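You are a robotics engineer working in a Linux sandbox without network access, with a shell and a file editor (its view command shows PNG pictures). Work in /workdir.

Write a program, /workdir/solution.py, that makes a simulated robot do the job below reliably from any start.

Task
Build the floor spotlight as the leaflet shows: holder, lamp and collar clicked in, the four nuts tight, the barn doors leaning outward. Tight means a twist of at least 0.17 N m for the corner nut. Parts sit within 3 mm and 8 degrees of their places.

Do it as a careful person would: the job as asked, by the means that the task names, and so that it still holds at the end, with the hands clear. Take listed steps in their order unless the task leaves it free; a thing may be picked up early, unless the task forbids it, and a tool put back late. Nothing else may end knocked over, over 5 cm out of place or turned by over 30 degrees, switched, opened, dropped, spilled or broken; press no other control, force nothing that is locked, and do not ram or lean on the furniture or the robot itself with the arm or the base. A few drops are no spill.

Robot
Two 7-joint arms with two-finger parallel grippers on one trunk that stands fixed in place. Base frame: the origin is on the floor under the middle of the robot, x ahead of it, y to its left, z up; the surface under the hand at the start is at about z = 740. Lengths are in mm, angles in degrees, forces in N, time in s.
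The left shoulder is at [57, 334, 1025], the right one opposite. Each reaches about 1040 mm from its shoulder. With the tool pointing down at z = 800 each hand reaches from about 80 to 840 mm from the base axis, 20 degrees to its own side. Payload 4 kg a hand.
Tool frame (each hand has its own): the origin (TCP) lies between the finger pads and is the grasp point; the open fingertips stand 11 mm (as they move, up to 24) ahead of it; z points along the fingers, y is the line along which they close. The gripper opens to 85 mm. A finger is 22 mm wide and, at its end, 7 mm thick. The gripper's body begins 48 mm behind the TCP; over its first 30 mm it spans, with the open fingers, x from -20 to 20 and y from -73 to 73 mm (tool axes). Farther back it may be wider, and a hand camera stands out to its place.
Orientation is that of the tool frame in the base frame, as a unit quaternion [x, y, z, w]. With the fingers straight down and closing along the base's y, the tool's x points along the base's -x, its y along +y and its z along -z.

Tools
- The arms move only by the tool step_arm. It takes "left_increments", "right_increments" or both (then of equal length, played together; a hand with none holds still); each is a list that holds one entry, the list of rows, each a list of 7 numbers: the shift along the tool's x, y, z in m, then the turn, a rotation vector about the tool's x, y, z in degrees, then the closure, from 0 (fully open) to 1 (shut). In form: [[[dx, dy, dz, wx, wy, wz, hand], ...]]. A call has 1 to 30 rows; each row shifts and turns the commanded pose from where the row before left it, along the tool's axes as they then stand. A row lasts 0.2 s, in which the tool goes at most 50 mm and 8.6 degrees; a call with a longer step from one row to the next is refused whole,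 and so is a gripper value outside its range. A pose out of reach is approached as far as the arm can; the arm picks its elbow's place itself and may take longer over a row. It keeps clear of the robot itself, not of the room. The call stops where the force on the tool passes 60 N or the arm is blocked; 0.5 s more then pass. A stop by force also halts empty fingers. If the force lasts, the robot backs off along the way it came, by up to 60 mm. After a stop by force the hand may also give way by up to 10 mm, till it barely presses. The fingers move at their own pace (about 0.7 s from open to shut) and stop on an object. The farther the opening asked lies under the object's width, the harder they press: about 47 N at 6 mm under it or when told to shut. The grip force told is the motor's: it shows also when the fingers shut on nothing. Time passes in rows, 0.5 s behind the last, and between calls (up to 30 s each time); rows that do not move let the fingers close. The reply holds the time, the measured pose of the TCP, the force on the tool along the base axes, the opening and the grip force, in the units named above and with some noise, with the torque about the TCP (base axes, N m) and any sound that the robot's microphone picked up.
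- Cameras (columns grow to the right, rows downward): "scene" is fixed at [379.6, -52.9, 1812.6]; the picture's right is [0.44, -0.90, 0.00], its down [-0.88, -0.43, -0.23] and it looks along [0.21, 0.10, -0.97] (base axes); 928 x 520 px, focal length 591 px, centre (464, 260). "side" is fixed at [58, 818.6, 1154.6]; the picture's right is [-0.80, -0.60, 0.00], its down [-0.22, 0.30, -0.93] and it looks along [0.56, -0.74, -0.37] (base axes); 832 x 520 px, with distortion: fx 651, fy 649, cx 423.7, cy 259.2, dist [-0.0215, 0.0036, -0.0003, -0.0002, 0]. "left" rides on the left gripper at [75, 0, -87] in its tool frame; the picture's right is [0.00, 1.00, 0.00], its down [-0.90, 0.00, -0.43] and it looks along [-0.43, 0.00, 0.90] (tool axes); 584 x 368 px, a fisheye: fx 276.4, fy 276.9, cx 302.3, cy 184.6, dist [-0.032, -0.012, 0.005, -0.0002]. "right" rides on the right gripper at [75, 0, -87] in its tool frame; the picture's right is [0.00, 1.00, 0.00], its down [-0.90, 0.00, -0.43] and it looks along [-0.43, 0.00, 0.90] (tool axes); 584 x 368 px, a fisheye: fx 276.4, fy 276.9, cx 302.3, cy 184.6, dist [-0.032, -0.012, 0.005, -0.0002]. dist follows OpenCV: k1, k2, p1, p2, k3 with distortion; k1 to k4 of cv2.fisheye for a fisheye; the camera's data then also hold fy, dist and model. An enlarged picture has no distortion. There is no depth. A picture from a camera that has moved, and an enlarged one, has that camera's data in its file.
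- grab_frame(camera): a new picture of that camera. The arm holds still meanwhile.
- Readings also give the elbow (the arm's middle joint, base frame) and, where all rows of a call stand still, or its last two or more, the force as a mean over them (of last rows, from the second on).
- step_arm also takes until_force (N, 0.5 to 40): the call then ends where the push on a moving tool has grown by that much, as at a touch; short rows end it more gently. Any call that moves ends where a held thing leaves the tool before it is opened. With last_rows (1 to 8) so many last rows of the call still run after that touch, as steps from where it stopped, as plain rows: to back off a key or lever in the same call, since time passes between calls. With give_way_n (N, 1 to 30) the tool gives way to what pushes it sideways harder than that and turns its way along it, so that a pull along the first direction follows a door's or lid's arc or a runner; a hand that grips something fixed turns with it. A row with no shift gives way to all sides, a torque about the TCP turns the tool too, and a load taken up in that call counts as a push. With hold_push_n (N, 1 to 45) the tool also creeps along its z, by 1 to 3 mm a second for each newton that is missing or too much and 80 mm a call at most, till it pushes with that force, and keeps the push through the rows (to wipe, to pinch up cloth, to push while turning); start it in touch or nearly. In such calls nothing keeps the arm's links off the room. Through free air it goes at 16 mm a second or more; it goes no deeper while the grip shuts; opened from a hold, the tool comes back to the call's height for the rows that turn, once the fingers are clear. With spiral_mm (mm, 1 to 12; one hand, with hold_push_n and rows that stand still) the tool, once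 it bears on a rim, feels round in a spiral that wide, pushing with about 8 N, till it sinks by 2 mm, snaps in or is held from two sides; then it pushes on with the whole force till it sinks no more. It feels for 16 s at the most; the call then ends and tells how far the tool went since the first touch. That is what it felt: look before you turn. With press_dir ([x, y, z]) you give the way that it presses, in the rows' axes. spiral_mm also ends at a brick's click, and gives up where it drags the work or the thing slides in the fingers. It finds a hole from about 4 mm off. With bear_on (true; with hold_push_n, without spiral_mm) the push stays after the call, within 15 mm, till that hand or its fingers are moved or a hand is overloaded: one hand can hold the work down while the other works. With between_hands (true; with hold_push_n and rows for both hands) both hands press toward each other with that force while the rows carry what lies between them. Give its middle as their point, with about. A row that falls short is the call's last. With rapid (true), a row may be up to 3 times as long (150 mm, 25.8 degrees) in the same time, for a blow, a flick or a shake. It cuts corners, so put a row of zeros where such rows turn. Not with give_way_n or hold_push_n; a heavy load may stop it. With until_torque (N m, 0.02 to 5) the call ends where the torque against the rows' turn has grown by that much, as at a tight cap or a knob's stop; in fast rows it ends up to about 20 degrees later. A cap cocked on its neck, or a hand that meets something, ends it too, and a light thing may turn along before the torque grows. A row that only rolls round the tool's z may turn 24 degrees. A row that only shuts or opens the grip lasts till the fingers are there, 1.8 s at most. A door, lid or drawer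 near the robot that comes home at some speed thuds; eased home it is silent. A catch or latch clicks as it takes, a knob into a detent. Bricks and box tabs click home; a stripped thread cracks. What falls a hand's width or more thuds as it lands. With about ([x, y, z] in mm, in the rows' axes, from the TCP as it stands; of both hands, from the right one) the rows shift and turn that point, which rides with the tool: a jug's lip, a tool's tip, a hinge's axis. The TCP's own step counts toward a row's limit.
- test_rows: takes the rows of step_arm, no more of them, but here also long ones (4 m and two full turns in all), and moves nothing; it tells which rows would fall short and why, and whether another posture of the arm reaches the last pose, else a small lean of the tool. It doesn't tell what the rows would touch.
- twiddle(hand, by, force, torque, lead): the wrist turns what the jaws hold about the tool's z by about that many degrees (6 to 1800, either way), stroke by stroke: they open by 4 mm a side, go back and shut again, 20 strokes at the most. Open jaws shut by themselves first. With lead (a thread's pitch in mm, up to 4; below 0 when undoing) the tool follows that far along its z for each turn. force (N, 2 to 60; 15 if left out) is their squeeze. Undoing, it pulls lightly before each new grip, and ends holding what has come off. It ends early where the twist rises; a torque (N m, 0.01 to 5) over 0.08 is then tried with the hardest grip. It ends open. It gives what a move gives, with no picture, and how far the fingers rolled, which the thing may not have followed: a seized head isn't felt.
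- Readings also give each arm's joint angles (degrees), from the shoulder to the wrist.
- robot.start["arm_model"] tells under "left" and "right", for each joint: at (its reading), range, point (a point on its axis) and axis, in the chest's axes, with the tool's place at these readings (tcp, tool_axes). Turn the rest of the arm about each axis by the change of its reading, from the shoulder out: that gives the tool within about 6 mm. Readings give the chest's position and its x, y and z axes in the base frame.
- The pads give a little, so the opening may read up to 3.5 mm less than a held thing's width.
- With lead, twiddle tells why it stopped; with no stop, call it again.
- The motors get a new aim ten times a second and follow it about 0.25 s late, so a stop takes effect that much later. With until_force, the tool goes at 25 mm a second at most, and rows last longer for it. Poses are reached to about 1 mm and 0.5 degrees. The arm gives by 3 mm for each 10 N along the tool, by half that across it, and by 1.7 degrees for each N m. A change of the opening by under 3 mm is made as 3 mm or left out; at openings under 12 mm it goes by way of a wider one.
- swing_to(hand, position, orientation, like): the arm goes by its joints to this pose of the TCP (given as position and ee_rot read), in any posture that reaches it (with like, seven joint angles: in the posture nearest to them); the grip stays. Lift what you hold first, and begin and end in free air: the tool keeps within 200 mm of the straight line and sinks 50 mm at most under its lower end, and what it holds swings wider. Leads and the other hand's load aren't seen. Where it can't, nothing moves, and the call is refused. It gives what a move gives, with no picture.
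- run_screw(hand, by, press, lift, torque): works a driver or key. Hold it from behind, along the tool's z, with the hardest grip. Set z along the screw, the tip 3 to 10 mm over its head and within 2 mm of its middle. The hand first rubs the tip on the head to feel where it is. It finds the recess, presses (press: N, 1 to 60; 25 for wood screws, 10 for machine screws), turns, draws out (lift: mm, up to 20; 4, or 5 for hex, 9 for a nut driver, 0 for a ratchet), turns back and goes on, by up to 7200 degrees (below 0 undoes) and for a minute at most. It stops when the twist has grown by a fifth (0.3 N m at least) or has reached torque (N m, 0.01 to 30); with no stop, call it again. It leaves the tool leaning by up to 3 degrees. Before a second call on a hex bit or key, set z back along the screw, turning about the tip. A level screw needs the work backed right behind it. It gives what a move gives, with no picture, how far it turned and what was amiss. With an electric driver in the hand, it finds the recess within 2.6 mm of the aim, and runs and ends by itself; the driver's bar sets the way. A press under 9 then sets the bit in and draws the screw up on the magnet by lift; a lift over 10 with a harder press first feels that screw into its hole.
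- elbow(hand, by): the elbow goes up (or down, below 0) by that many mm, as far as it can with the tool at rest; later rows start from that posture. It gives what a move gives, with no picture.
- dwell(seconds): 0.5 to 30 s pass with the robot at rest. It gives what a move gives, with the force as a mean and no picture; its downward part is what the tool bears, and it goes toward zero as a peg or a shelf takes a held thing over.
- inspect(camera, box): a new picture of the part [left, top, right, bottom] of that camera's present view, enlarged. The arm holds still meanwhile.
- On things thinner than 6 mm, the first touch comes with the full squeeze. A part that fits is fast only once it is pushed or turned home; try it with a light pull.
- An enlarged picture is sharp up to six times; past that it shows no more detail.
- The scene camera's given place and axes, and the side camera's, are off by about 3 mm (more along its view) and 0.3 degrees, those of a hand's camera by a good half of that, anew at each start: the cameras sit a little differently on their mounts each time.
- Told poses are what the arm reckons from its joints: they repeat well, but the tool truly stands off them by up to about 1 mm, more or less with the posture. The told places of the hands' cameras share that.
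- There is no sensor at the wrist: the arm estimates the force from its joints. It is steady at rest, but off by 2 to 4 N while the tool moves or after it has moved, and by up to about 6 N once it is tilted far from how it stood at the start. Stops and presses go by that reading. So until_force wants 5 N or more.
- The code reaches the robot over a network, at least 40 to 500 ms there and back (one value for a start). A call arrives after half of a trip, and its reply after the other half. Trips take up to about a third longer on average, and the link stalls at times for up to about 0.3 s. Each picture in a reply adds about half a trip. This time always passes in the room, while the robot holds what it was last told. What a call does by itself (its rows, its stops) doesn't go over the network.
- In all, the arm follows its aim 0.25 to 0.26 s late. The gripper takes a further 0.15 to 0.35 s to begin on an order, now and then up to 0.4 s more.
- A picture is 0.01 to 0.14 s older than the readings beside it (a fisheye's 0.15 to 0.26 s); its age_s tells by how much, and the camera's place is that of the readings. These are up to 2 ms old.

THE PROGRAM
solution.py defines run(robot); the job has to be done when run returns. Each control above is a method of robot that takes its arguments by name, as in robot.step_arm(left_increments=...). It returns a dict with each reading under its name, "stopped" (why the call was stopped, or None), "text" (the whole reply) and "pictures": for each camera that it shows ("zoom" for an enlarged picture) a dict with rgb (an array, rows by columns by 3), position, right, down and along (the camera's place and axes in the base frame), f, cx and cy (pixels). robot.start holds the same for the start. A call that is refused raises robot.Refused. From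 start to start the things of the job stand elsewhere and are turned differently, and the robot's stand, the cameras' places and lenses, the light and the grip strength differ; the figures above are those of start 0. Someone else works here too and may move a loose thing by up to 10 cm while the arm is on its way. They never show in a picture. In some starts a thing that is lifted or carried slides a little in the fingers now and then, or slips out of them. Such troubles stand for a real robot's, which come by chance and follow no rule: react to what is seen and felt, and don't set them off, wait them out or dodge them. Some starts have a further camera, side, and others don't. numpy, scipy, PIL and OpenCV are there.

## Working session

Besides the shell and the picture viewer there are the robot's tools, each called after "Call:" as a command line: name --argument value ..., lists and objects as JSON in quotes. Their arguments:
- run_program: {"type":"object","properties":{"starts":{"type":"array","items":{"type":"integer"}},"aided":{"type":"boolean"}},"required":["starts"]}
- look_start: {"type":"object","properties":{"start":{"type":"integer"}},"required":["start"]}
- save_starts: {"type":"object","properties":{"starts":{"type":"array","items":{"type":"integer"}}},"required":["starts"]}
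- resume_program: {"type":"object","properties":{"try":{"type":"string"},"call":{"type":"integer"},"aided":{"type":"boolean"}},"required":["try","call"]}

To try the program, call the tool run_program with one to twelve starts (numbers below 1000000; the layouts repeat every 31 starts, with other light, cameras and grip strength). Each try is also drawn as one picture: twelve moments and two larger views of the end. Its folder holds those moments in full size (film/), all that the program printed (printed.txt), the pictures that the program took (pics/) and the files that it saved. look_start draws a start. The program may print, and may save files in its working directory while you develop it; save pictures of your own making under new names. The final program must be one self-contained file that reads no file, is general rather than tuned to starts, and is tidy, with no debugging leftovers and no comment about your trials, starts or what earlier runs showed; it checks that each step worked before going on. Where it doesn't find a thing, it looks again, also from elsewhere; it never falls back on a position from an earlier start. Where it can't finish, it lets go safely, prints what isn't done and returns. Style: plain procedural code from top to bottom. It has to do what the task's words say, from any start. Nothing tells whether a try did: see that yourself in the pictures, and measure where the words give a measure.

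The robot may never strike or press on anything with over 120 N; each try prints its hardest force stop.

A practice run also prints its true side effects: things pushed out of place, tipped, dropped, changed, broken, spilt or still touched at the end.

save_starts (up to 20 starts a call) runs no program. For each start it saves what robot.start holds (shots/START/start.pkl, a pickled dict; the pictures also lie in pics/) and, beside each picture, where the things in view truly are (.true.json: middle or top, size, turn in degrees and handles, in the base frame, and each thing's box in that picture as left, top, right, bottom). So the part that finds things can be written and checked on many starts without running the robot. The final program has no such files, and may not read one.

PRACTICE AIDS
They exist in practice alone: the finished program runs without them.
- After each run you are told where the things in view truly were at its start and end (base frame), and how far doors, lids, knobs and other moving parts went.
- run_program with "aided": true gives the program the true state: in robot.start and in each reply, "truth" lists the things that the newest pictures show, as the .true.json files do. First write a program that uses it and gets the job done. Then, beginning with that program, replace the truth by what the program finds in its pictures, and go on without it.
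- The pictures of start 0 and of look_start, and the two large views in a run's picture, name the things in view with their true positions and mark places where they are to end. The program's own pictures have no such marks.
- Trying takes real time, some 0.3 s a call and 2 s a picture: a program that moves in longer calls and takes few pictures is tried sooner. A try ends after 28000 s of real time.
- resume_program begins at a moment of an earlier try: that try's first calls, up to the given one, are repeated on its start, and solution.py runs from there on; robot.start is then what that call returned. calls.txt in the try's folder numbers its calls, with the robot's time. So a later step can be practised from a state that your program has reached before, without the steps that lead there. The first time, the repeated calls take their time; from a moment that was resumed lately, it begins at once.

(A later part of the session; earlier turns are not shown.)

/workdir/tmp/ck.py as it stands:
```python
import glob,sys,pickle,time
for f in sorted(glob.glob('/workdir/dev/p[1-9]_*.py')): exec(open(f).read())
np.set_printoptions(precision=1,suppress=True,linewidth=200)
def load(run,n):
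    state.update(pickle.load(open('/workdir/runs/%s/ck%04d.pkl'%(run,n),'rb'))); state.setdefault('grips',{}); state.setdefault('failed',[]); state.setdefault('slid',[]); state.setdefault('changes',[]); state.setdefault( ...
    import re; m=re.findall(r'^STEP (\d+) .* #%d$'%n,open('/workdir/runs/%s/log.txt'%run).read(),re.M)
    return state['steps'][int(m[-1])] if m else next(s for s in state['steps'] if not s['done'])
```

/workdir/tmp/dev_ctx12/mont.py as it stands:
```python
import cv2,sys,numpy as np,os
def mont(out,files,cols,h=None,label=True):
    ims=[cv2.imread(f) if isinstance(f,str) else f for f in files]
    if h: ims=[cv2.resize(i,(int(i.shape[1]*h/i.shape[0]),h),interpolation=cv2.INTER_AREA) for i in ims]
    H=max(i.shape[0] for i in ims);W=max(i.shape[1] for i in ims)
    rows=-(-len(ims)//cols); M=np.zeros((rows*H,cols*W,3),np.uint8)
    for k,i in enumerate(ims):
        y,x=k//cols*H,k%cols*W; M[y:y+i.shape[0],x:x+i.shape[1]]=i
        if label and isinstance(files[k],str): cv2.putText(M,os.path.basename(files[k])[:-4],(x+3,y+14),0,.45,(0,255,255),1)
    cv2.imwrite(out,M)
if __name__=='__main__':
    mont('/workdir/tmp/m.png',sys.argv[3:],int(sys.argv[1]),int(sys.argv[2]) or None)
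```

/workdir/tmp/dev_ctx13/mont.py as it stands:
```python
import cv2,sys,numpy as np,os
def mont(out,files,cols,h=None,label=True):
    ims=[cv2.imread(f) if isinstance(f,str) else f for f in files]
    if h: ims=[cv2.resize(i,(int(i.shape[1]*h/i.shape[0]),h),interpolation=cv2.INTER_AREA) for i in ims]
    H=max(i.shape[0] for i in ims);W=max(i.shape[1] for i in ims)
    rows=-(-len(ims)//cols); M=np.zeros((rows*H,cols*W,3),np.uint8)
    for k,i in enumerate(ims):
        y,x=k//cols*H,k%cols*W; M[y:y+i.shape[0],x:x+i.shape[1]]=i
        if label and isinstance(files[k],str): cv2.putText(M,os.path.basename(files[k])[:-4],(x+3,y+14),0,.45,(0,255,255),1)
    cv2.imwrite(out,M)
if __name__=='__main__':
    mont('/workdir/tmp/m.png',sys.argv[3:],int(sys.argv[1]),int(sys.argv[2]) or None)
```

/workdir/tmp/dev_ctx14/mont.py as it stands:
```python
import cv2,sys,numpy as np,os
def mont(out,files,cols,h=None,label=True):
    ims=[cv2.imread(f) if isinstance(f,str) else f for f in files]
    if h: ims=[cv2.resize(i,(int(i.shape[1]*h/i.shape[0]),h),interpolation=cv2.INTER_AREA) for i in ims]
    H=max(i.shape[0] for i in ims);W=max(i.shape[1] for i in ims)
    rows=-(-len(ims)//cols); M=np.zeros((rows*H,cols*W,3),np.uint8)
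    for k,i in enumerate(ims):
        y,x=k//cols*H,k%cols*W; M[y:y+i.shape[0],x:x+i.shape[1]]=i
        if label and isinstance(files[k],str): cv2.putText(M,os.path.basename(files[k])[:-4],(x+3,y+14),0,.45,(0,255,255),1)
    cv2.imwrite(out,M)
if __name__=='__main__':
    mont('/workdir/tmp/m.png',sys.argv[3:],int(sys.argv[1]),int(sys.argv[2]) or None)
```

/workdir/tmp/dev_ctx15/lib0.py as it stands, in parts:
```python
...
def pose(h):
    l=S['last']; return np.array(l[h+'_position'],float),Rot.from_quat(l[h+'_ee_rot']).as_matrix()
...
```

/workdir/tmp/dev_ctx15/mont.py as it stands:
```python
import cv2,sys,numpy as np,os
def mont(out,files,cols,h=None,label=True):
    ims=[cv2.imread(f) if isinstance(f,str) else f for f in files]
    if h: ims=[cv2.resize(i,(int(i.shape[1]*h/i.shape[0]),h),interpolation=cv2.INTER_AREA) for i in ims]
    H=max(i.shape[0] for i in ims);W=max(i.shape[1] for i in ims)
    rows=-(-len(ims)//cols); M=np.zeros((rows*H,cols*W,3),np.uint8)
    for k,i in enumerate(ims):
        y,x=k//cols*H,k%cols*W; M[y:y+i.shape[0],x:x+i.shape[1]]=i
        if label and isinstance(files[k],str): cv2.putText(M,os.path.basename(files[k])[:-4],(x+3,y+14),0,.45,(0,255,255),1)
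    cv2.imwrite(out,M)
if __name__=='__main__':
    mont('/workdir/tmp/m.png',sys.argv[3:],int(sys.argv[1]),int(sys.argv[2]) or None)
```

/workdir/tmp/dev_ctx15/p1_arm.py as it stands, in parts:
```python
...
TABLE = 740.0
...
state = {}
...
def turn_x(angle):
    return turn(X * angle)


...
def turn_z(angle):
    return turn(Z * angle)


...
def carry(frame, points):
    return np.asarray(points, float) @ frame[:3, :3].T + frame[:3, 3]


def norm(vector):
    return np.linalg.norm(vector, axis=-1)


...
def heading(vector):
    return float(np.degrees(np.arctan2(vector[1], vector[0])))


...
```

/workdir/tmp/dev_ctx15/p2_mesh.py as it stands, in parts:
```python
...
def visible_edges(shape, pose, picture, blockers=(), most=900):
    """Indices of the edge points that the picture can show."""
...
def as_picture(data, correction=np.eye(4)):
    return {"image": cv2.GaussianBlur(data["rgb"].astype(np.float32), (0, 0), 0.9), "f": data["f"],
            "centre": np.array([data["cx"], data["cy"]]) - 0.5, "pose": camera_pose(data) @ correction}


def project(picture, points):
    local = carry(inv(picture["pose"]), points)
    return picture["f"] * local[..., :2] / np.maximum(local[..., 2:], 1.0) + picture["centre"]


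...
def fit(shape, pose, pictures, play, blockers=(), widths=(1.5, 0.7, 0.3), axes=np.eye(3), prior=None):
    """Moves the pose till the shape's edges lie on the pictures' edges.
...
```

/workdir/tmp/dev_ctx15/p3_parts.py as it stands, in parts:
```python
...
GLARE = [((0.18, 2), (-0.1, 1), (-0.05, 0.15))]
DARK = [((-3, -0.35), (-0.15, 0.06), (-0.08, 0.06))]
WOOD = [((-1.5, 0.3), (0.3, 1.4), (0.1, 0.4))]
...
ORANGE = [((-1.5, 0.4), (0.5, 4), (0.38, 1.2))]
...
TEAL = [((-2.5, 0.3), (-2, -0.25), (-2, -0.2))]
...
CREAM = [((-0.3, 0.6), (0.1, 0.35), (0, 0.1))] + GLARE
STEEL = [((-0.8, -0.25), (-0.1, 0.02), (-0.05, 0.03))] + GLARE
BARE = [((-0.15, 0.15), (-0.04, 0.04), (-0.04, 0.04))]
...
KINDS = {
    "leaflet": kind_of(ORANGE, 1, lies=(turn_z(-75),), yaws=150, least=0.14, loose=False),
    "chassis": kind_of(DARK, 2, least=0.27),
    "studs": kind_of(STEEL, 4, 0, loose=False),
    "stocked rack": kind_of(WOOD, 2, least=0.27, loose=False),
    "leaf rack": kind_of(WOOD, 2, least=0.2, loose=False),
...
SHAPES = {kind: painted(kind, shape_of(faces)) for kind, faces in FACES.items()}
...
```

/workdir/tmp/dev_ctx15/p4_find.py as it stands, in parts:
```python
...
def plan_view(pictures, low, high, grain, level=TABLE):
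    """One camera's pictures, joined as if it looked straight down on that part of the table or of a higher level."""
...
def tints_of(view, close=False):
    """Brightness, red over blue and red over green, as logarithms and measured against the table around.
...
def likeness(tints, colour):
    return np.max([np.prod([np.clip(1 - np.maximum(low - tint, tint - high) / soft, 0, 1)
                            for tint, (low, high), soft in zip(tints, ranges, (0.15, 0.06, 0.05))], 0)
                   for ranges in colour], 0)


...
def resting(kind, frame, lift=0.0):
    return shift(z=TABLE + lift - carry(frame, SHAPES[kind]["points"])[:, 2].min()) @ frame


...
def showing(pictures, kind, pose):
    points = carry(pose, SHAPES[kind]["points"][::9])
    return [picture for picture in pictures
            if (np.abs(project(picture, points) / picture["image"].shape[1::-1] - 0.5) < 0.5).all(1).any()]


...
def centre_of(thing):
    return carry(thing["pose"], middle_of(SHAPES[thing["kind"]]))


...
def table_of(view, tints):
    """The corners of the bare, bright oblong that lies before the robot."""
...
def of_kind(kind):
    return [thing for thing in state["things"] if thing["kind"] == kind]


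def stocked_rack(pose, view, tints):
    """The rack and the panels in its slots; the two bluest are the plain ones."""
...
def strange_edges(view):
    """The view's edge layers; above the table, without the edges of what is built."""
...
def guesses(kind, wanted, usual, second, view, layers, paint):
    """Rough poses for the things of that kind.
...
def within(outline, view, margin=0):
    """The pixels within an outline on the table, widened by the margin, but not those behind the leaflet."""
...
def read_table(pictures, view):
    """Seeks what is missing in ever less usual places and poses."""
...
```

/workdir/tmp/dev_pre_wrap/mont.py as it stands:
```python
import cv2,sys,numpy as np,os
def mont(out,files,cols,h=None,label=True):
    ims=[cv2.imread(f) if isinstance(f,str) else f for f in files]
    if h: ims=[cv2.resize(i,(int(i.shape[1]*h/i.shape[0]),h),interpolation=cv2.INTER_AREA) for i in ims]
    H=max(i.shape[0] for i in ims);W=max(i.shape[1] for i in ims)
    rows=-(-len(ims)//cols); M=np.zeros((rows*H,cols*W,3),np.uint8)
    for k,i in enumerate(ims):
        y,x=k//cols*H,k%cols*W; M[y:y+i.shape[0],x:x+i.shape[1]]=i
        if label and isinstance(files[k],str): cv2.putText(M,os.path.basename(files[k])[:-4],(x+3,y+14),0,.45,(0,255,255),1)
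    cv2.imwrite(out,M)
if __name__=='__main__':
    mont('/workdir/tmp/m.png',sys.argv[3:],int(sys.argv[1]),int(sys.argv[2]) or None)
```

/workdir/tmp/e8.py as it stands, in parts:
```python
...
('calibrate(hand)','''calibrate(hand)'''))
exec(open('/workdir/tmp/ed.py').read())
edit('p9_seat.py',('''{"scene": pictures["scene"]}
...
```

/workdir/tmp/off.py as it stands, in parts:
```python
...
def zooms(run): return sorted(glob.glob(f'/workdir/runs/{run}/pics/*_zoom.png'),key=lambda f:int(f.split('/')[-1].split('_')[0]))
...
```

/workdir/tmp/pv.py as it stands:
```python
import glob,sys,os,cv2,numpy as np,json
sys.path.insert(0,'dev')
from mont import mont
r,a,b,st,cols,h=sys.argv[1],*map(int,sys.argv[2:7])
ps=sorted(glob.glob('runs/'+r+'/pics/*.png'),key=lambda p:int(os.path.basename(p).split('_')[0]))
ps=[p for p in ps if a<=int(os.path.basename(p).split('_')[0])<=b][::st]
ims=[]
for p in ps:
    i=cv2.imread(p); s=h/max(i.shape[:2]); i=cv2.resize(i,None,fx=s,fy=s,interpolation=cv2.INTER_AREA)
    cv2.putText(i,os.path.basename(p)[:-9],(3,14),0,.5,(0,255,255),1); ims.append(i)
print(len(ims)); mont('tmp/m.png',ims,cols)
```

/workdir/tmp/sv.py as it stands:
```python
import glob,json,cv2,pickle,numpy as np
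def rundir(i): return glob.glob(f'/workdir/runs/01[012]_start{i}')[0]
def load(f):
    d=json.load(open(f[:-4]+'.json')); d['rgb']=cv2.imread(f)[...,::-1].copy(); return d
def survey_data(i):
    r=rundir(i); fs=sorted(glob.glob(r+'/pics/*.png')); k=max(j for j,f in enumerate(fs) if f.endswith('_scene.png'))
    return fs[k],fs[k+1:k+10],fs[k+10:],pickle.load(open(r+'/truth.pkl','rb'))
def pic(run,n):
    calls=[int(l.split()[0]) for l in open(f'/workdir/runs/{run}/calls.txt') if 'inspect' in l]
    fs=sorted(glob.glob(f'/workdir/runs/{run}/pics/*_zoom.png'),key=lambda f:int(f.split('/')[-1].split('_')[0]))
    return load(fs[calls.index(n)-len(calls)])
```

```bash
cd /workdir && export OMP_NUM_THREADS=1 OPENBLAS_NUM_THREADS=1; 
echo 'KINDS["reflector"]["colour"]=[((-1.6, -0.25), (-0.1, 0.3), (-0.05, 0.15))] + GLARE' > tmp/v1.py
echo 'KINDS["reflector"]["colour"]=[((-1.6, -0.25), (-0.1, 0.02), (-0.05, 0.03))] + GLARE' > tmp/v2.py
cat > tmp/v3.py <<'E'
_al=any_lies
def any_lies(kind):
    return _al(kind)+([resting(kind, turn_z(yaw) @ turn_x(63)) for yaw in range(0,360,6)] if kind=='reflector' else [])
E
(python3 tmp/r3.py tmp/v1.py > tmp/o1.txt & python3 tmp/r3.py tmp/v2.py > tmp/o2.txt & python3 tmp/r3.py tmp/v3.py > tmp/o3.txt & python3 tmp/r3.py tmp/v1.py tmp/v3.py > tmp/o4.txt & wait); for i in 1 2 3 4; do echo == $i; grep -v "usual True" tmp/o$i.txt; done
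```

```text
== 1
(109, 113, 118) [770.8 387.2 753.6]
  usual False nearest guess 5 cands [(1, 0.56, 0.48)] true [(0.56, 0.46)] paint 0.68
  usual False nearest guess 5 cands [(1, 0.56, 0.47)] true [(0.56, 0.45)] paint 0.64
  usual False nearest guess 4 cands [(1, 0.56, 0.49)] true [(0.56, 0.48)] paint 0.72
  -> [('reflector', 1)]
(196, 200, 204) [665.4 383.  751.3]
  usual False nearest guess 5 cands [(0, 0.65, 0.58)] true [(0.65, 0.56)] paint 0.69
  usual False nearest guess 6 cands [(0, 0.65, 0.57)] true [(0.65, 0.56)] paint 0.67
  usual False nearest guess 7 cands [(0, 0.65, 0.57)] true [(0.65, 0.58)] paint 0.71
  -> [('reflector', 0)]
(210, 214, 220) [863.  382.3 761.9]
  usual False nearest guess 186 cands [] true [(0.57, 0.54)] paint 0.89
  usual False nearest guess 8 cands [(1, 0.58, 0.46)] true [(0.58, 0.43)] paint 0.53
  usual False nearest guess 99 cands [] true [(0.57, 0.41)] paint 0.49
  -> [('reflector', 1)]
== 2
(109, 113, 118) [770.8 387.2 753.6]
  usual False nearest guess 19 cands [] true [(0.56, 0.38)] paint 0.45
  usual False nearest guess 11 cands [] true [(0.56, 0.37)] paint 0.42
  usual False nearest guess 23 cands [] true [(0.56, 0.39)] paint 0.45
  -> []
(196, 200, 204) [665.4 383.  751.3]
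  usual False nearest guess 12 cands [] true [(0.65, 0.49)] paint 0.48
  usual False nearest guess 4 cands [(0, 0.64, 0.48), (199, -0.48, -0.23)] true [(0.65, 0.47)] paint 0.42
  usual False nearest guess 9 cands [(0, 0.65, 0.52)] true [(0.65, 0.52)] paint 0.53
  -> [('reflector', 0)]
(210, 214, 220) [863.  382.3 761.9]
  usual False nearest guess 187 cands [] true [(0.57, 0.39)] paint 0.42
  usual False nearest guess 151 cands [] true [(0.58, 0.32)] paint 0.25
  usual False nearest guess 98 cands [] true [(0.57, 0.23)] paint 0.14
  -> []
== 3
(109, 113, 118) [770.8 387.2 753.6]
  usual False nearest guess 19 cands [] true [(0.56, 0.38)] paint 0.41
  usual False nearest guess 8 cands [(1, 0.56, 0.31)] true [(0.56, 0.33)] paint 0.32
  usual False nearest guess 25 cands [] true [(0.56, 0.36)] paint 0.37
  -> []
(196, 200, 204) [665.4 383.  751.3]
  usual False nearest guess 4 cands [(0, 0.64, 0.49)] true [(0.65, 0.48)] paint 0.43
  usual False nearest guess 15 cands [] true [(0.65, 0.39)] paint 0.24
  usual False nearest guess 2 cands [(0, 0.65, 0.49)] true [(0.65, 0.49)] paint 0.45
  -> [('reflector', 0)]
(210, 214, 220) [863.  382.3 761.9]
  usual False nearest guess 155 cands [] true [(0.57, 0.39)] paint 0.42
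  usual False nearest guess 151 cands [] true [(0.58, 0.32)] paint 0.25
  usual False nearest guess 98 cands [] true [(0.57, 0.17)] paint 0.07
  -> []
== 4
(109, 113, 118) [770.8 387.2 753.6]
  usual False nearest guess 1 cands [(1, 0.56, 0.49), (1, 0.56, 0.5)] true [(0.56, 0.46)] paint 0.68
  usual False nearest guess 5 cands [(1, 0.56, 0.47)] true [(0.56, 0.45)] paint 0.64
  usual False nearest guess 1 cands [(1, 0.56, 0.48), (1, 0.56, 0.49)] true [(0.56, 0.48)] paint 0.72
  -> [('reflector', 1)]
(196, 200, 204) [665.4 383.  751.3]
  usual False nearest guess 1 cands [(0, 0.65, 0.59)] true [(0.65, 0.56)] paint 0.69
  usual False nearest guess 6 cands [(0, 0.65, 0.57)] true [(0.65, 0.56)] paint 0.67
  usual False nearest guess 2 cands [(0, 0.65, 0.58)] true [(0.65, 0.58)] paint 0.71
  -> [('reflector', 0)]
(210, 214, 220) [863.  382.3 761.9]
  usual False nearest guess 186 cands [] true [(0.57, 0.54)] paint 0.89
  usual False nearest guess 8 cands [(1, 0.58, 0.46)] true [(0.58, 0.43)] paint 0.53
  usual False nearest guess 100 cands [] true [(0.57, 0.41)] paint 0.49
  -> [('reflector', 1)]
```

```bash
cd /workdir && export OMP_NUM_THREADS=1 OPENBLAS_NUM_THREADS=1; nproc; cat > tmp/r4.py <<'E'
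exec(open('/workdir/tmp/off.py').read())
from multiprocessing import Pool
OLD=KINDS['reflector']['colour']; NEW=[((-1.6, -0.25), (-0.1, 0.3), (-0.05, 0.15))] + GLARE
def one(run):
    ds=[sv.load(f) for f in zooms(run)[:14]]; ds=[d for d in ds if d['position'][2]>1500][:9]
    if len(ds)<9: return None
    ps=[as_picture(d) for d in ds]; out=[]
    for col in (OLD,NEW):
        KINDS['reflector']['colour']=col; state.clear(); state.update(things=[],refuted=[],haunts=[])
        read_table(ps,plan_view(ps,(-50,-750),(1100,1150),1.5)); out.append(state['things'])
    d=lambda A,B:[(t['kind'],*centre_of(t).round().astype(int).tolist(),t.get('unsure')) for t in A if min([norm(centre_of(t)-centre_of(o)) for o in B if o['kind']==t['kind'] and o.get('unsure')==t.get('unsure')],default=99)>2]
    return run,d(*out),d(*out[::-1])
runs=[r for r in sorted(os.listdir('/workdir/runs')) if r[:3] in ('030','036','037','038','042','044','046','048','050')]
with Pool(8) as p: res=[r for r in p.map(one,runs) if r]
print(len(res))
for r in res:
    if r[1] or r[2]: print(r)
E
time python3 tmp/r4.py
```

```text
1
Still running in the background as job /tmp/bash_jobs.1000/98fe9dc2125b (pid 17881).
```

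```bash
cd /workdir && python3 tmp/pv.py 050_start349 330 800 1 13 120
```

```text
110
```

View /workdir/tmp/m.png

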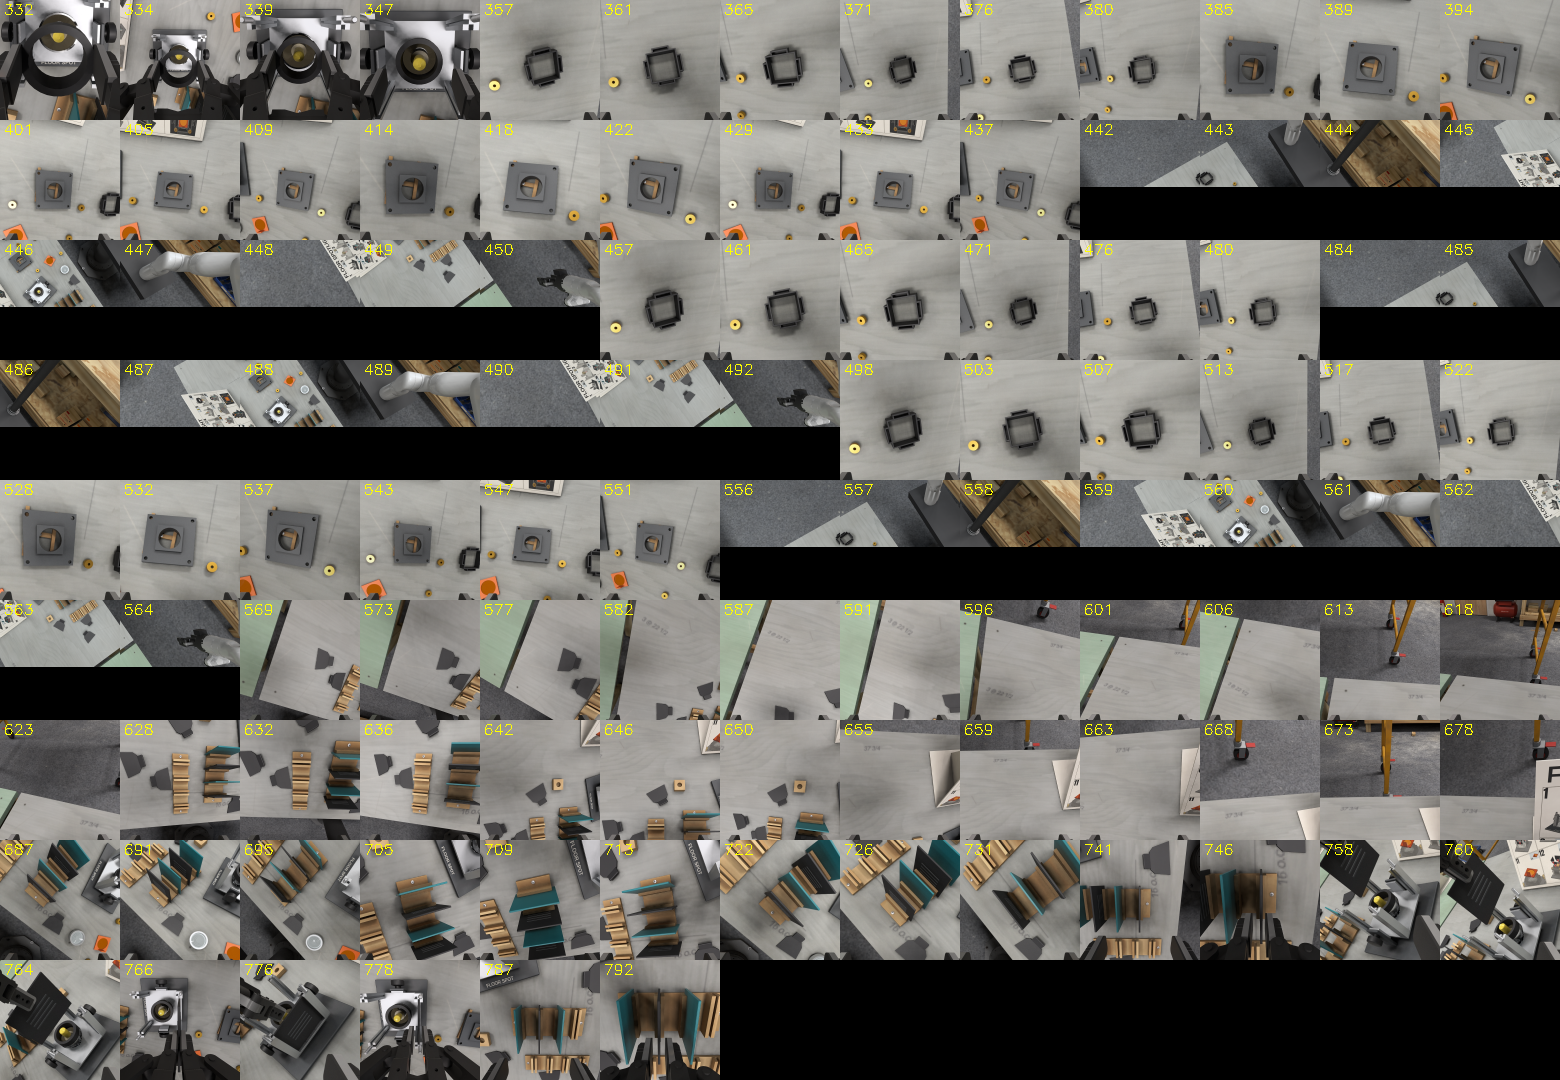

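```bash
cd /workdir; nproc; top -bn1 | head -18; cat /tmp/bash_jobs.1000/98fe9dc2125b/stdout
```

```text
2
top - 18:43:50 up 22:00,  0 users,  load average: 15.88, 13.88, 7.87
Tasks: 91 total, 9 running, 82 sleep, 0 d-sleep, 0 stopped, 0 zombie
%Cpu(s): 97.8 us,  2.2 sy,  0.0 ni,  0.0 id,  0.0 wa,  0.0 hi,  0.0 si,  0.0 st 
MiB Mem :   3984.7 total,    800.8 free,   2244.9 used,   1234.8 buff/cache     
MiB Swap:      0.0 total,      0.0 free,      0.0 used.   1739.8 avail Mem 

  PID USER      PR  NI    VIRT    RES    SHR S  %CPU  %MEM     TIME+ COMMAND
17886 agent     20   0  678532 280488  26492 R  34.7   6.9   2:25.97 python3.13
17887 agent     20   0  678776 280492  26492 R  34.7   6.9   2:22.71 python3.13
17891 agent     20   0  631936 233972  26492 R  29.8   5.7   2:25.47 python3.13
17888 agent     20   0  782088 350028  26492 R  24.8   8.6   2:23.31 python3.13
17889 agent     20   0  620528 222268  26492 R  19.8   5.4   2:26.06 python3.13
17890 agent     20   0  679384 281124  26492 R  19.8   6.9   2:26.35 python3.13
17892 agent     20   0  703872 306036  26492 R  19.8   7.5   2:26.93 python3.13
17893 agent     20   0  704252 306416  26492 R  19.8   7.5   2:27.18 python3.13
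    1 root      10 -10   68616  16016   9976 S   0.0   0.4   7:59.73 process_a+
    2 root      20   0       0      0      0 S   0.0   0.0   0:00.02 kthreadd
    3 root      20   0       0      0      0 S   0.0   0.0   0:00.00 pool_work+
1
```

```bash
cd /workdir && export OMP_NUM_THREADS=1 OPENBLAS_NUM_THREADS=1; cat > tmp/r5.py <<'E'
exec(open('/workdir/tmp/off.py').read())
run=sys.argv[1]
for x in sys.argv[2:]: exec(open(x).read())
ds=[sv.load(f) for f in zooms(run)[:14]]; ps=[as_picture(d) for d in ds if d['position'][2]>1500][:9]
state.update(things=[],refuted=[],haunts=[]); view=plan_view(ps,(-50,-750),(1100,1150),1.5)
_r=rating; seen={}
def rating(kind,pose,score,view,paint):
    r=_r(kind,pose,score,view,paint); seen.setdefault(kind,set()).add((round(float(r),2),round(float(score),2),*pose[:2,3].round().astype(int).tolist())); return r
read_table(ps,view)
for k in ('stocked rack','leaf rack','panel rack','collar','mount','louvred panel'): print(k,sorted(seen.get(k,[]))[::-1][:4])
print([(t['kind'],*centre_of(t).round()[:2].astype(int).tolist()) for t in state['things']])
im=cv2.resize(np.uint8(view['image'])[...,::-1],None,fx=2,fy=2); raw=im.copy()
for t in state['things']:
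    sh=SHAPES[t['kind']]
    for q in project(view,carry(t['pose'],sh['points'][visible_edges(sh,t['pose'],view)])): cv2.circle(im,tuple(int(v*2+.5) for v in q),0,(0,0,255),-1)
q=project(view,np.c_[state['table'],[TABLE]*4])*2; cv2.polylines(im,[np.int32(q)],True,(255,0,0)); lo=np.maximum(q.min(0)-20,0).astype(int); hi=(q.max(0)+20).astype(int)
t=tints_of(view); pa=cv2.resize(np.uint8(np.dstack([likeness(t,DARK),likeness(t,TEAL),likeness(t,WOOD)])*255),None,fx=2,fy=2)
cv2.imwrite('/workdir/tmp/m.png',cv2.resize(np.hstack([i[lo[1]:hi[1],lo[0]:hi[0]] for i in (im,pa)]),None,fx=.65,fy=.65,interpolation=cv2.INTER_AREA))
E
time python3 tmp/r5.py 050_start349
```

```text
stocked rack [(0.19, 0.23, 595, 257), (0.16, 0.26, 567, 256), (0.16, 0.16, 586, 260), (0.15, 0.21, 612, 259)]
leaf rack [(0.41, 0.44, 541, 373), (0.4, 0.43, 541, 373), (0.38, 0.41, 539, 373), (0.37, 0.39, 538, 373)]
panel rack [(0.33, 0.46, 577, 256), (0.23, 0.27, 584, 257), (0.22, 0.24, 594, 258), (0.21, 0.29, 579, 260)]
collar [(0.91, 0.91, 721, -345), (0.49, 0.49, 724, -343), (0.41, 0.41, 719, -345), (0.4, 0.41, 723, -343)]
mount [(0.79, 0.81, 722, -130), (0.72, 0.75, 722, -130), (0.4, 0.44, 722, -128), (0.34, 0.39, 721, -126)]
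louvred panel [(0.76, 0.84, 760, -329), (0.71, 0.79, 757, -328), (0.63, 0.75, 728, -371), (0.58, 0.71, 726, -368)]
[('leaflet', 963, 49), ('chassis', 709, 118), ('leaf rack', 541, 373), ('panel rack', 577, 256), ('collar', 721, -345), ('mount', 722, -130), ('filter', 556, -38), ('lens', 500, 64), ('ring', 873, 321), ('reflector', 694, 489), ('leaf', 590, 512), ('leaf', 704, 375), ('leaf', 550, 437), ('leaf', 486, 153), ('block', 743, 314), ('lamp', 588, 390), ('holder', 572, 137), ('nut', 687, -235), ('nut', 571, -219), ('nut', 468, -44), ('nut', 656, -16), ('louvred panel', 721, -336), ('plain panel', 640, 259)]
real	0m54.672s
user	0m11.743s
sys	0m0.563s
```

View /workdir/tmp/m.png

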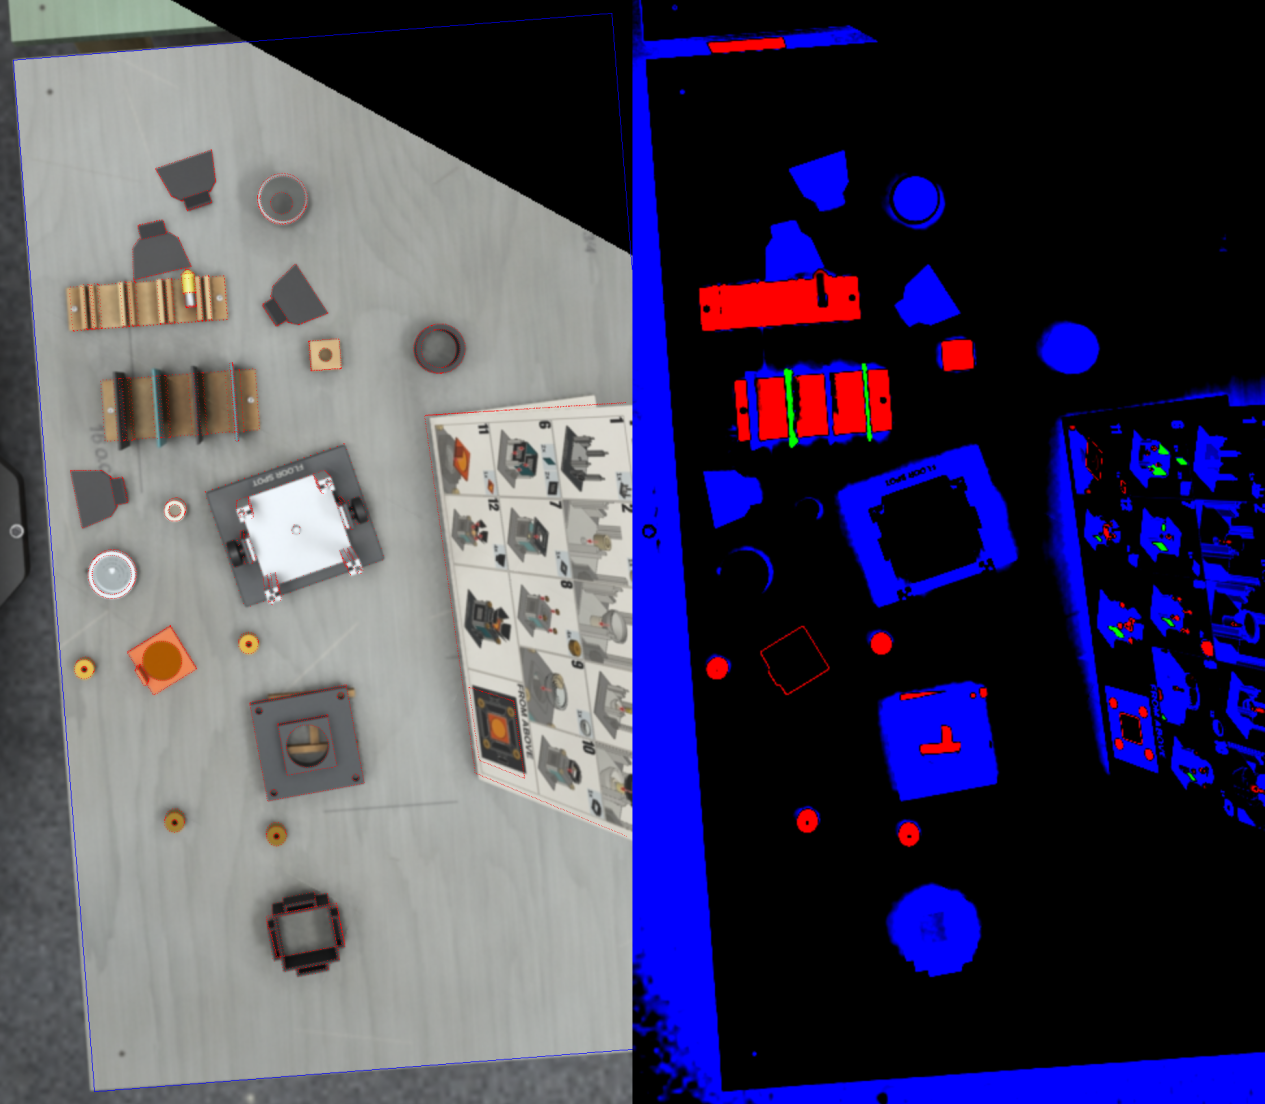

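```bash
cd /workdir && export OMP_NUM_THREADS=1 OPENBLAS_NUM_THREADS=1; cat > tmp/v4.py <<'E'
_c=candidates
def candidates(kind,poses,pictures,second,usual):
    if kind=='stocked rack':
        sh=SHAPES[kind]
        for q in poses:
            print(q[:2,3],'%.1f'%heading(q[:,0]),end=' | ')
            for w in ((5,2.5,.5),(2.5,1.2,.5),(1.5,.7,.5)):
                r,s=fit(sh,q,showing(pictures,kind,q),(5,5,.5,.5,.5,5),[],w); print(r[:2,3],'%.1f %.2f'%(heading(r[:,0]),s),end=' | ')
            print()
        sys.exit()
    return _c(kind,poses,pictures,second,usual)
E
time python3 tmp/r5.py 050_start349 tmp/v4.py; cat /tmp/bash_jobs.1000/98fe9dc2125b/stdout
```

```text
[597.2 258.8] 96.6 | [594.8 257.3] 94.4 0.23 | [594.7 257.4] 94.3 0.24 | [594.5 257.4] 94.3 0.23 | 
[562.1 254.4] 92.3 | [566.7 255.8] 94.0 0.26 | [563.3 254.9] 94.6 0.18 | [560.6 255.5] 93.9 0.17 | 
[606.9 258.8] 92.3 | [603.2 258.5] 93.0 0.16 | [605.8 258.5] 93.9 0.13 | [608.  258.7] 94.0 0.16 | 
[610.  258.7] 101.0 | [611.7 259. ] 94.4 0.21 | [610.5 258.6] 98.3 0.15 | [610.1 259. ] 98.9 0.15 | 
[592.1 263.2] 101.0 | [591.3 258.3] 101.7 0.15 | [591.9 261.7] 100.4 0.15 | [592.2 262.4] 99.8 0.15 | 
[589.6 254.4] 87.9 | [586.3 260. ] 90.5 0.16 | [588.8 256.2] 87.1 0.15 | [589.1 256.4] 86.8 0.15 | 
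[629.9 258.8] 87.9 | [625.2 259.6] 87.6 0.15 | [629.2 259.4] 87.2 0.13 | [629.  259.5] 87.3 0.13 | 
[600.4 263. ] 105.4 | [598.6 259.9] 104.6 0.14 | [599.5 260.4] 104.9 0.12 | [600.6 260.6] 105.0 0.11 | 
[590.9 254.2] 79.1 | [588.7 254.3] 78.7 0.13 | [590.7 254.3] 78.9 0.14 | [591.2 254.4] 79.3 0.14 | 
[560.1 254. ] 105.4 | [561.1 252.8] 108.5 0.12 | [559.8 253.9] 107.1 0.12 | [559.2 255.7] 105.4 0.12 | 
[594.8 249.8] 83.5 | [591.7 252.1] 81.9 0.15 | [594.3 251.5] 83.3 0.14 | [594.8 251.2] 83.3 0.13 | 
1
real	0m13.686s
user	0m2.916s
sys	0m0.098s
```

```bash
cd /workdir && cat /tmp/bash_jobs.1000/98fe9dc2125b/std*
```

```text
real	14m44.901s
user	27m49.467s
sys	0m48.018s
1
108
```

```bash
cd /workdir && export OMP_NUM_THREADS=1 OPENBLAS_NUM_THREADS=1; cat tmp/ed.py; python3 - <<'E'
exec(open('/workdir/tmp/ed.py').read())
import inspect
def sub(f,a,b):
    s=open(f).read(); assert s.count(a)==1,(f,a); open(f,'w').write(s.replace(a,b))
sub('dev/p3_parts.py','STEEL = [((-0.8, -0.25), (-0.1, 0.02), (-0.05, 0.03))] + GLARE','STEEL = [((-1.6, -0.25), (-0.1, 0.3), (-0.05, 0.15))] + GLARE')
sub('dev/p4_find.py','''            new = stocked_rack(pose, view, tints) if kind == "stocked rack" \\
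                else [{"kind": kind, "pose": pose, "unsure": bool(least)}]
''','''            stocked = kind == "stocked rack" or kind == "panel rack" and not of_kind("plain panel")
            new = stocked_rack(pose, view, tints) if stocked else [{"kind": kind, "pose": pose, "unsure": bool(least)}]
''')
E
cat > tmp/r6.py <<'E'
exec(open('/workdir/tmp/off.py').read())
from multiprocessing import Pool
_r=rating; seen={}
def rating(kind,pose,score,view,paint):
    r=_r(kind,pose,score,view,paint); seen[kind]=max(seen.get(kind,0),float(r)); return r
def one(run):
    ds=[sv.load(f) for f in zooms(run)[:14]]; ds=[d for d in ds if d['position'][2]>1500][:9]
    ps=[as_picture(d) for d in ds]; seen.clear()
    state.clear(); state.update(things=[],refuted=[],haunts=[])
    read_table(ps,plan_view(ps,(-50,-750),(1100,1150),1.5))
    return run,state['things'],dict(seen)
runs=[r for r in sorted(os.listdir('/workdir/runs')) if r[:3] in ('030','036','037','038','042','044','046','048','050')]
with Pool(2) as p: res=p.map(one,runs,1)
pickle.dump(res,open('/workdir/tmp/surveys.pkl','wb'))
for run,things,s in res:
    m=[k for k,f in KINDS.items() if k not in ('stocked rack','rest') and sum(t['kind']==k for t in things)<f['count']]; u=[t['kind'] for t in things if t.get('unsure')]
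    if m or u or s['stocked rack']<.4: print(run,'missing',m,'unsure',u,'stocked %.2f'%s['stocked rack'])
for k in KINDS: print(k,KINDS[k]['least'],(np.sort([s[k] for _,_,s in res if k in s])[:6]*100).round())
E
time timeout 570 python3 tmp/r6.py
```

```text
def edit(p, *pairs):
    p='/workdir/dev/'+p; s=open(p).read()
    for a,b in pairs:
        assert s.count(a)==1,(p,a,s.count(a))
        s=s.replace(a,b)
    open(p,'w').write(s)
def swap(p, start, end, new):
    p='/workdir/dev/'+p; s=open(p).read(); i=s.index(start); j=s.index(end,i+1) if end else len(s); open(p,'w').write(s[:i]+new+s[j:])
030_start16 missing ['ring', 'leaf'] unsure [] stocked 0.40
030_start17 missing ['leaf'] unsure ['leaf'] stocked 0.83
030_start21 missing [] unsure ['leaf'] stocked 0.79
030_start27 missing [] unsure ['leaf'] stocked 0.62
030_start5 missing [] unsure ['leaf', 'leaf', 'leaf'] stocked 0.77
030_start8 missing [] unsure ['leaf'] stocked 0.64
036_start130 missing [] unsure ['leaf'] stocked 0.86
036_start133 missing [] unsure ['leaf', 'leaf'] stocked 0.62
036_start136 missing [] unsure ['leaf', 'leaf'] stocked 0.78
036_start150 missing [] unsure ['leaf'] stocked 0.53
036_start153 missing ['block'] unsure ['leaf'] stocked 0.60
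036_start171 missing ['ring', 'leaf'] unsure [] stocked 0.38
037_start191 missing [] unsure ['leaf', 'leaf'] stocked 0.80
037_start192 missing [] unsure ['leaf'] stocked 0.65
037_start193 missing [] unsure ['leaf'] stocked 0.89
037_start200 missing [] unsure ['leaf'] stocked 0.55
037_start203 missing ['leaf'] unsure [] stocked 0.82
037_start208 missing [] unsure ['leaf'] stocked 0.54
037_start209 missing [] unsure ['leaf'] stocked 0.57
038_start219 missing [] unsure ['leaf'] stocked 0.73
038_start229 missing [] unsure ['leaf'] stocked 0.78
038_start237 missing [] unsure ['leaf', 'leaf'] stocked 0.59
038_start238 missing [] unsure ['leaf'] stocked 0.61
038_start239 missing [] unsure ['leaf'] stocked 0.84
038_start240 missing [] unsure ['leaf'] stocked 0.38
038_start244 missing [] unsure ['leaf'] stocked 0.83
042_start250 missing [] unsure ['leaf'] stocked 0.49
042_start255 missing [] unsure ['leaf'] stocked 0.65
042_start257 missing [] unsure ['leaf', 'leaf'] stocked 0.68
042_start258 missing [] unsure [] stocked 0.32
042_start273 missing ['lens'] unsure ['holder'] stocked 0.39
042_start274 missing [] unsure ['leaf'] stocked 0.68
042_start277 missing ['block'] unsure ['leaf'] stocked 0.53
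044_start316 missing [] unsure ['leaf'] stocked 0.56
044_start319 missing [] unsure ['leaf', 'leaf'] stocked 0.54
044_start326 missing ['leaf'] unsure [] stocked 0.50
044_start327 missing [] unsure ['leaf', 'leaf'] stocked 0.62
044_start335 missing ['lens'] unsure [] stocked 0.69
044_start336 missing [] unsure ['leaf', 'leaf'] stocked 0.63
044_start338 missing ['lens'] unsure [] stocked 0.66
044_start339 missing ['block'] unsure [] stocked 0.41
046_start312 missing [] unsure ['leaf'] stocked 0.48
046_start315 missing [] unsure ['mount', 'leaf'] stocked 0.61
046_start317 missing [] unsure ['leaf'] stocked 0.74
046_start322 missing [] unsure ['leaf', 'leaf'] stocked 0.55
048_start330 missing [] unsure ['leaf'] stocked 0.31
048_start331 missing [] unsure ['leaf'] stocked 0.52
048_start332 missing [] unsure ['leaf'] stocked 0.67
048_start333 missing [] unsure ['leaf'] stocked 0.49
048_start337 missing [] unsure ['leaf'] stocked 0.83
050_start343 missing [] unsure ['leaf'] stocked 0.62
050_start346 missing [] unsure ['leaf', 'leaf'] stocked 0.75
050_start347 missing [] unsure ['leaf'] stocked 0.81
050_start348 missing [] unsure ['leaf'] stocked 0.87
050_start349 missing [] unsure [] stocked 0.19
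050_start350 missing [] unsure ['leaf'] stocked 0.44
050_start353 missing [] unsure ['leaf'] stocked 0.74
050_start356 missing [] unsure ['leaf'] stocked 0.84
050_start357 missing [] unsure ['leaf'] stocked 0.68
leaflet 0.14 [14. 17. 19. 19. 19. 21.]
chassis 0.27 [33. 33. 34. 34. 34. 35.]
studs 0.4 []
stocked rack 0.27 [19. 31. 32. 38. 38. 39.]
leaf rack 0.2 [29. 30. 34. 36. 37. 38.]
panel rack 0.2 [33.]
collar 0.5 [65. 65. 67. 69. 70. 70.]
mount 0.4 [49. 52. 53. 53. 54. 54.]
filter 0.4 [63. 66. 68. 69. 70. 71.]
lens 0.4 [32. 33. 35. 56. 58. 60.]
ring 0.58 [23. 30. 67. 71. 72. 73.]
reflector 0.4 [48. 56. 62. 62. 64. 64.]
leaf 0.7 [79. 80. 80. 81. 83. 83.]
block 0.5 [14. 17. 56. 64. 65. 67.]
rest 0.4 [ 5. 11. 18. 20. 22. 42.]
lamp 0.38 [48. 48. 49. 49. 50. 51.]
holder 0.4 [47. 51. 51. 53. 56. 58.]
nut 0.4 [62. 64. 65. 66. 66. 66.]
louvred panel 0.6 []
plain panel 0.4 []
real	7m5.641s
user	13m35.397s
sys	0m20.683s
```

```bash
cd /workdir && export OMP_NUM_THREADS=1 OPENBLAS_NUM_THREADS=1; cat > tmp/r7.py <<'E'
exec(open('/workdir/tmp/off.py').read())
res=pickle.load(open('/workdir/tmp/surveys.pkl','rb')); res.sort(key=lambda r:r[2]['leaflet']); ims=[]
for x in sys.argv[1:]: exec(open(x).read())
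for run,things,s in res[:8]:
    ds=[sv.load(f) for f in zooms(run)[:14]]; ps=[as_picture(d) for d in ds if d['position'][2]>1500][:9]
    state.clear(); state.update(things=[],refuted=[],haunts=[]); view=plan_view(ps,(-50,-750),(1100,1150),1.5); tints=tints_of(view); state['table']=table_of(view,tints)
    paint=likeness(tints,ORANGE)*within(state['table'],view); k='leaflet'
    c=sorted([(float(rating(k,p,sc,view,paint)),float(sc),p) for p,sc in candidates(k,guesses(k,1,True,[],view,strange_edges(view),paint),ps,[],True)],key=lambda c:-c[0])
    print(run,[(round(r,2),round(sc,2),*p[:2,3].round().astype(int).tolist(),round(heading(p[:,0]))) for r,sc,p in c[:5]])
    im=np.uint8(view['image'])[...,::-1].copy(); sh=SHAPES[k]; q=project(view,carry(c[0][2],sh['points'][visible_edges(sh,c[0][2],view)]))
    for v in q: cv2.circle(im,tuple(int(u+.5) for u in v),0,(0,0,255),-1)
    ims.append(cv2.getRectSubPix(im,(400,480),tuple(map(float,np.clip(q.mean(0),0,np.array(im.shape[1::-1])-1)))))
mont('/workdir/tmp/m.png',ims,4)
E
time python3 tmp/r7.py
```

```text
042_start273 [(0.14, 0.2, 933, -60, -24), (0.12, 0.16, 927, -60, -22), (0.11, 0.12, 898, -56, -12), (0.11, 0.12, 898, -56, -12), (0.09, 0.1, 898, -56, -12)]
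048_start355 [(0.17, 0.19, 851, 172, 0), (0.16, 0.18, 851, 172, 0), (0.14, 0.2, 865, 167, -5), (0.13, 0.18, 897, 173, -16), (0.1, 0.12, 851, 166, 5)]
046_start320 [(0.19, 0.3, 861, 117, 12), (0.16, 0.22, 885, 126, -10), (0.15, 0.17, 848, 119, 4), (0.15, 0.26, 859, 102, 11), (0.13, 0.19, 888, 117, 19)]
037_start186 [(0.19, 0.21, 884, 106, 16), (0.18, 0.22, 885, 91, 15), (0.16, 0.24, 885, 87, 18), (0.15, 0.21, 898, 112, 7), (0.13, 0.16, 883, 106, 11)]
046_start324 [(0.19, 0.28, 851, 158, 4), (0.17, 0.18, 845, 170, 1), (0.14, 0.2, 870, 180, -8), (0.13, 0.19, 864, 178, -6), (0.13, 0.18, 852, 178, -4)]
037_start193 [(0.21, 0.25, 884, -19, 2), (0.18, 0.21, 888, -20, 4), (0.14, 0.24, 899, -28, -1), (0.14, 0.16, 887, -20, 4), (0.14, 0.19, 900, -33, 12)]
042_start255 [(0.21, 0.3, 891, -38, 8), (0.18, 0.19, 889, -25, 3), (0.17, 0.21, 894, -22, 2), (0.16, 0.18, 890, -24, 8), (0.14, 0.23, 907, -21, -1)]
046_start315 [(0.23, 0.26, 934, 47, 4), (0.21, 0.3, 951, 50, -5), (0.19, 0.3, 940, 39, -1), (0.15, 0.25, 960, 31, 12), (0.11, 0.17, 903, 56, -10)]
real	0m7.806s
user	0m7.537s
sys	0m0.398s
```

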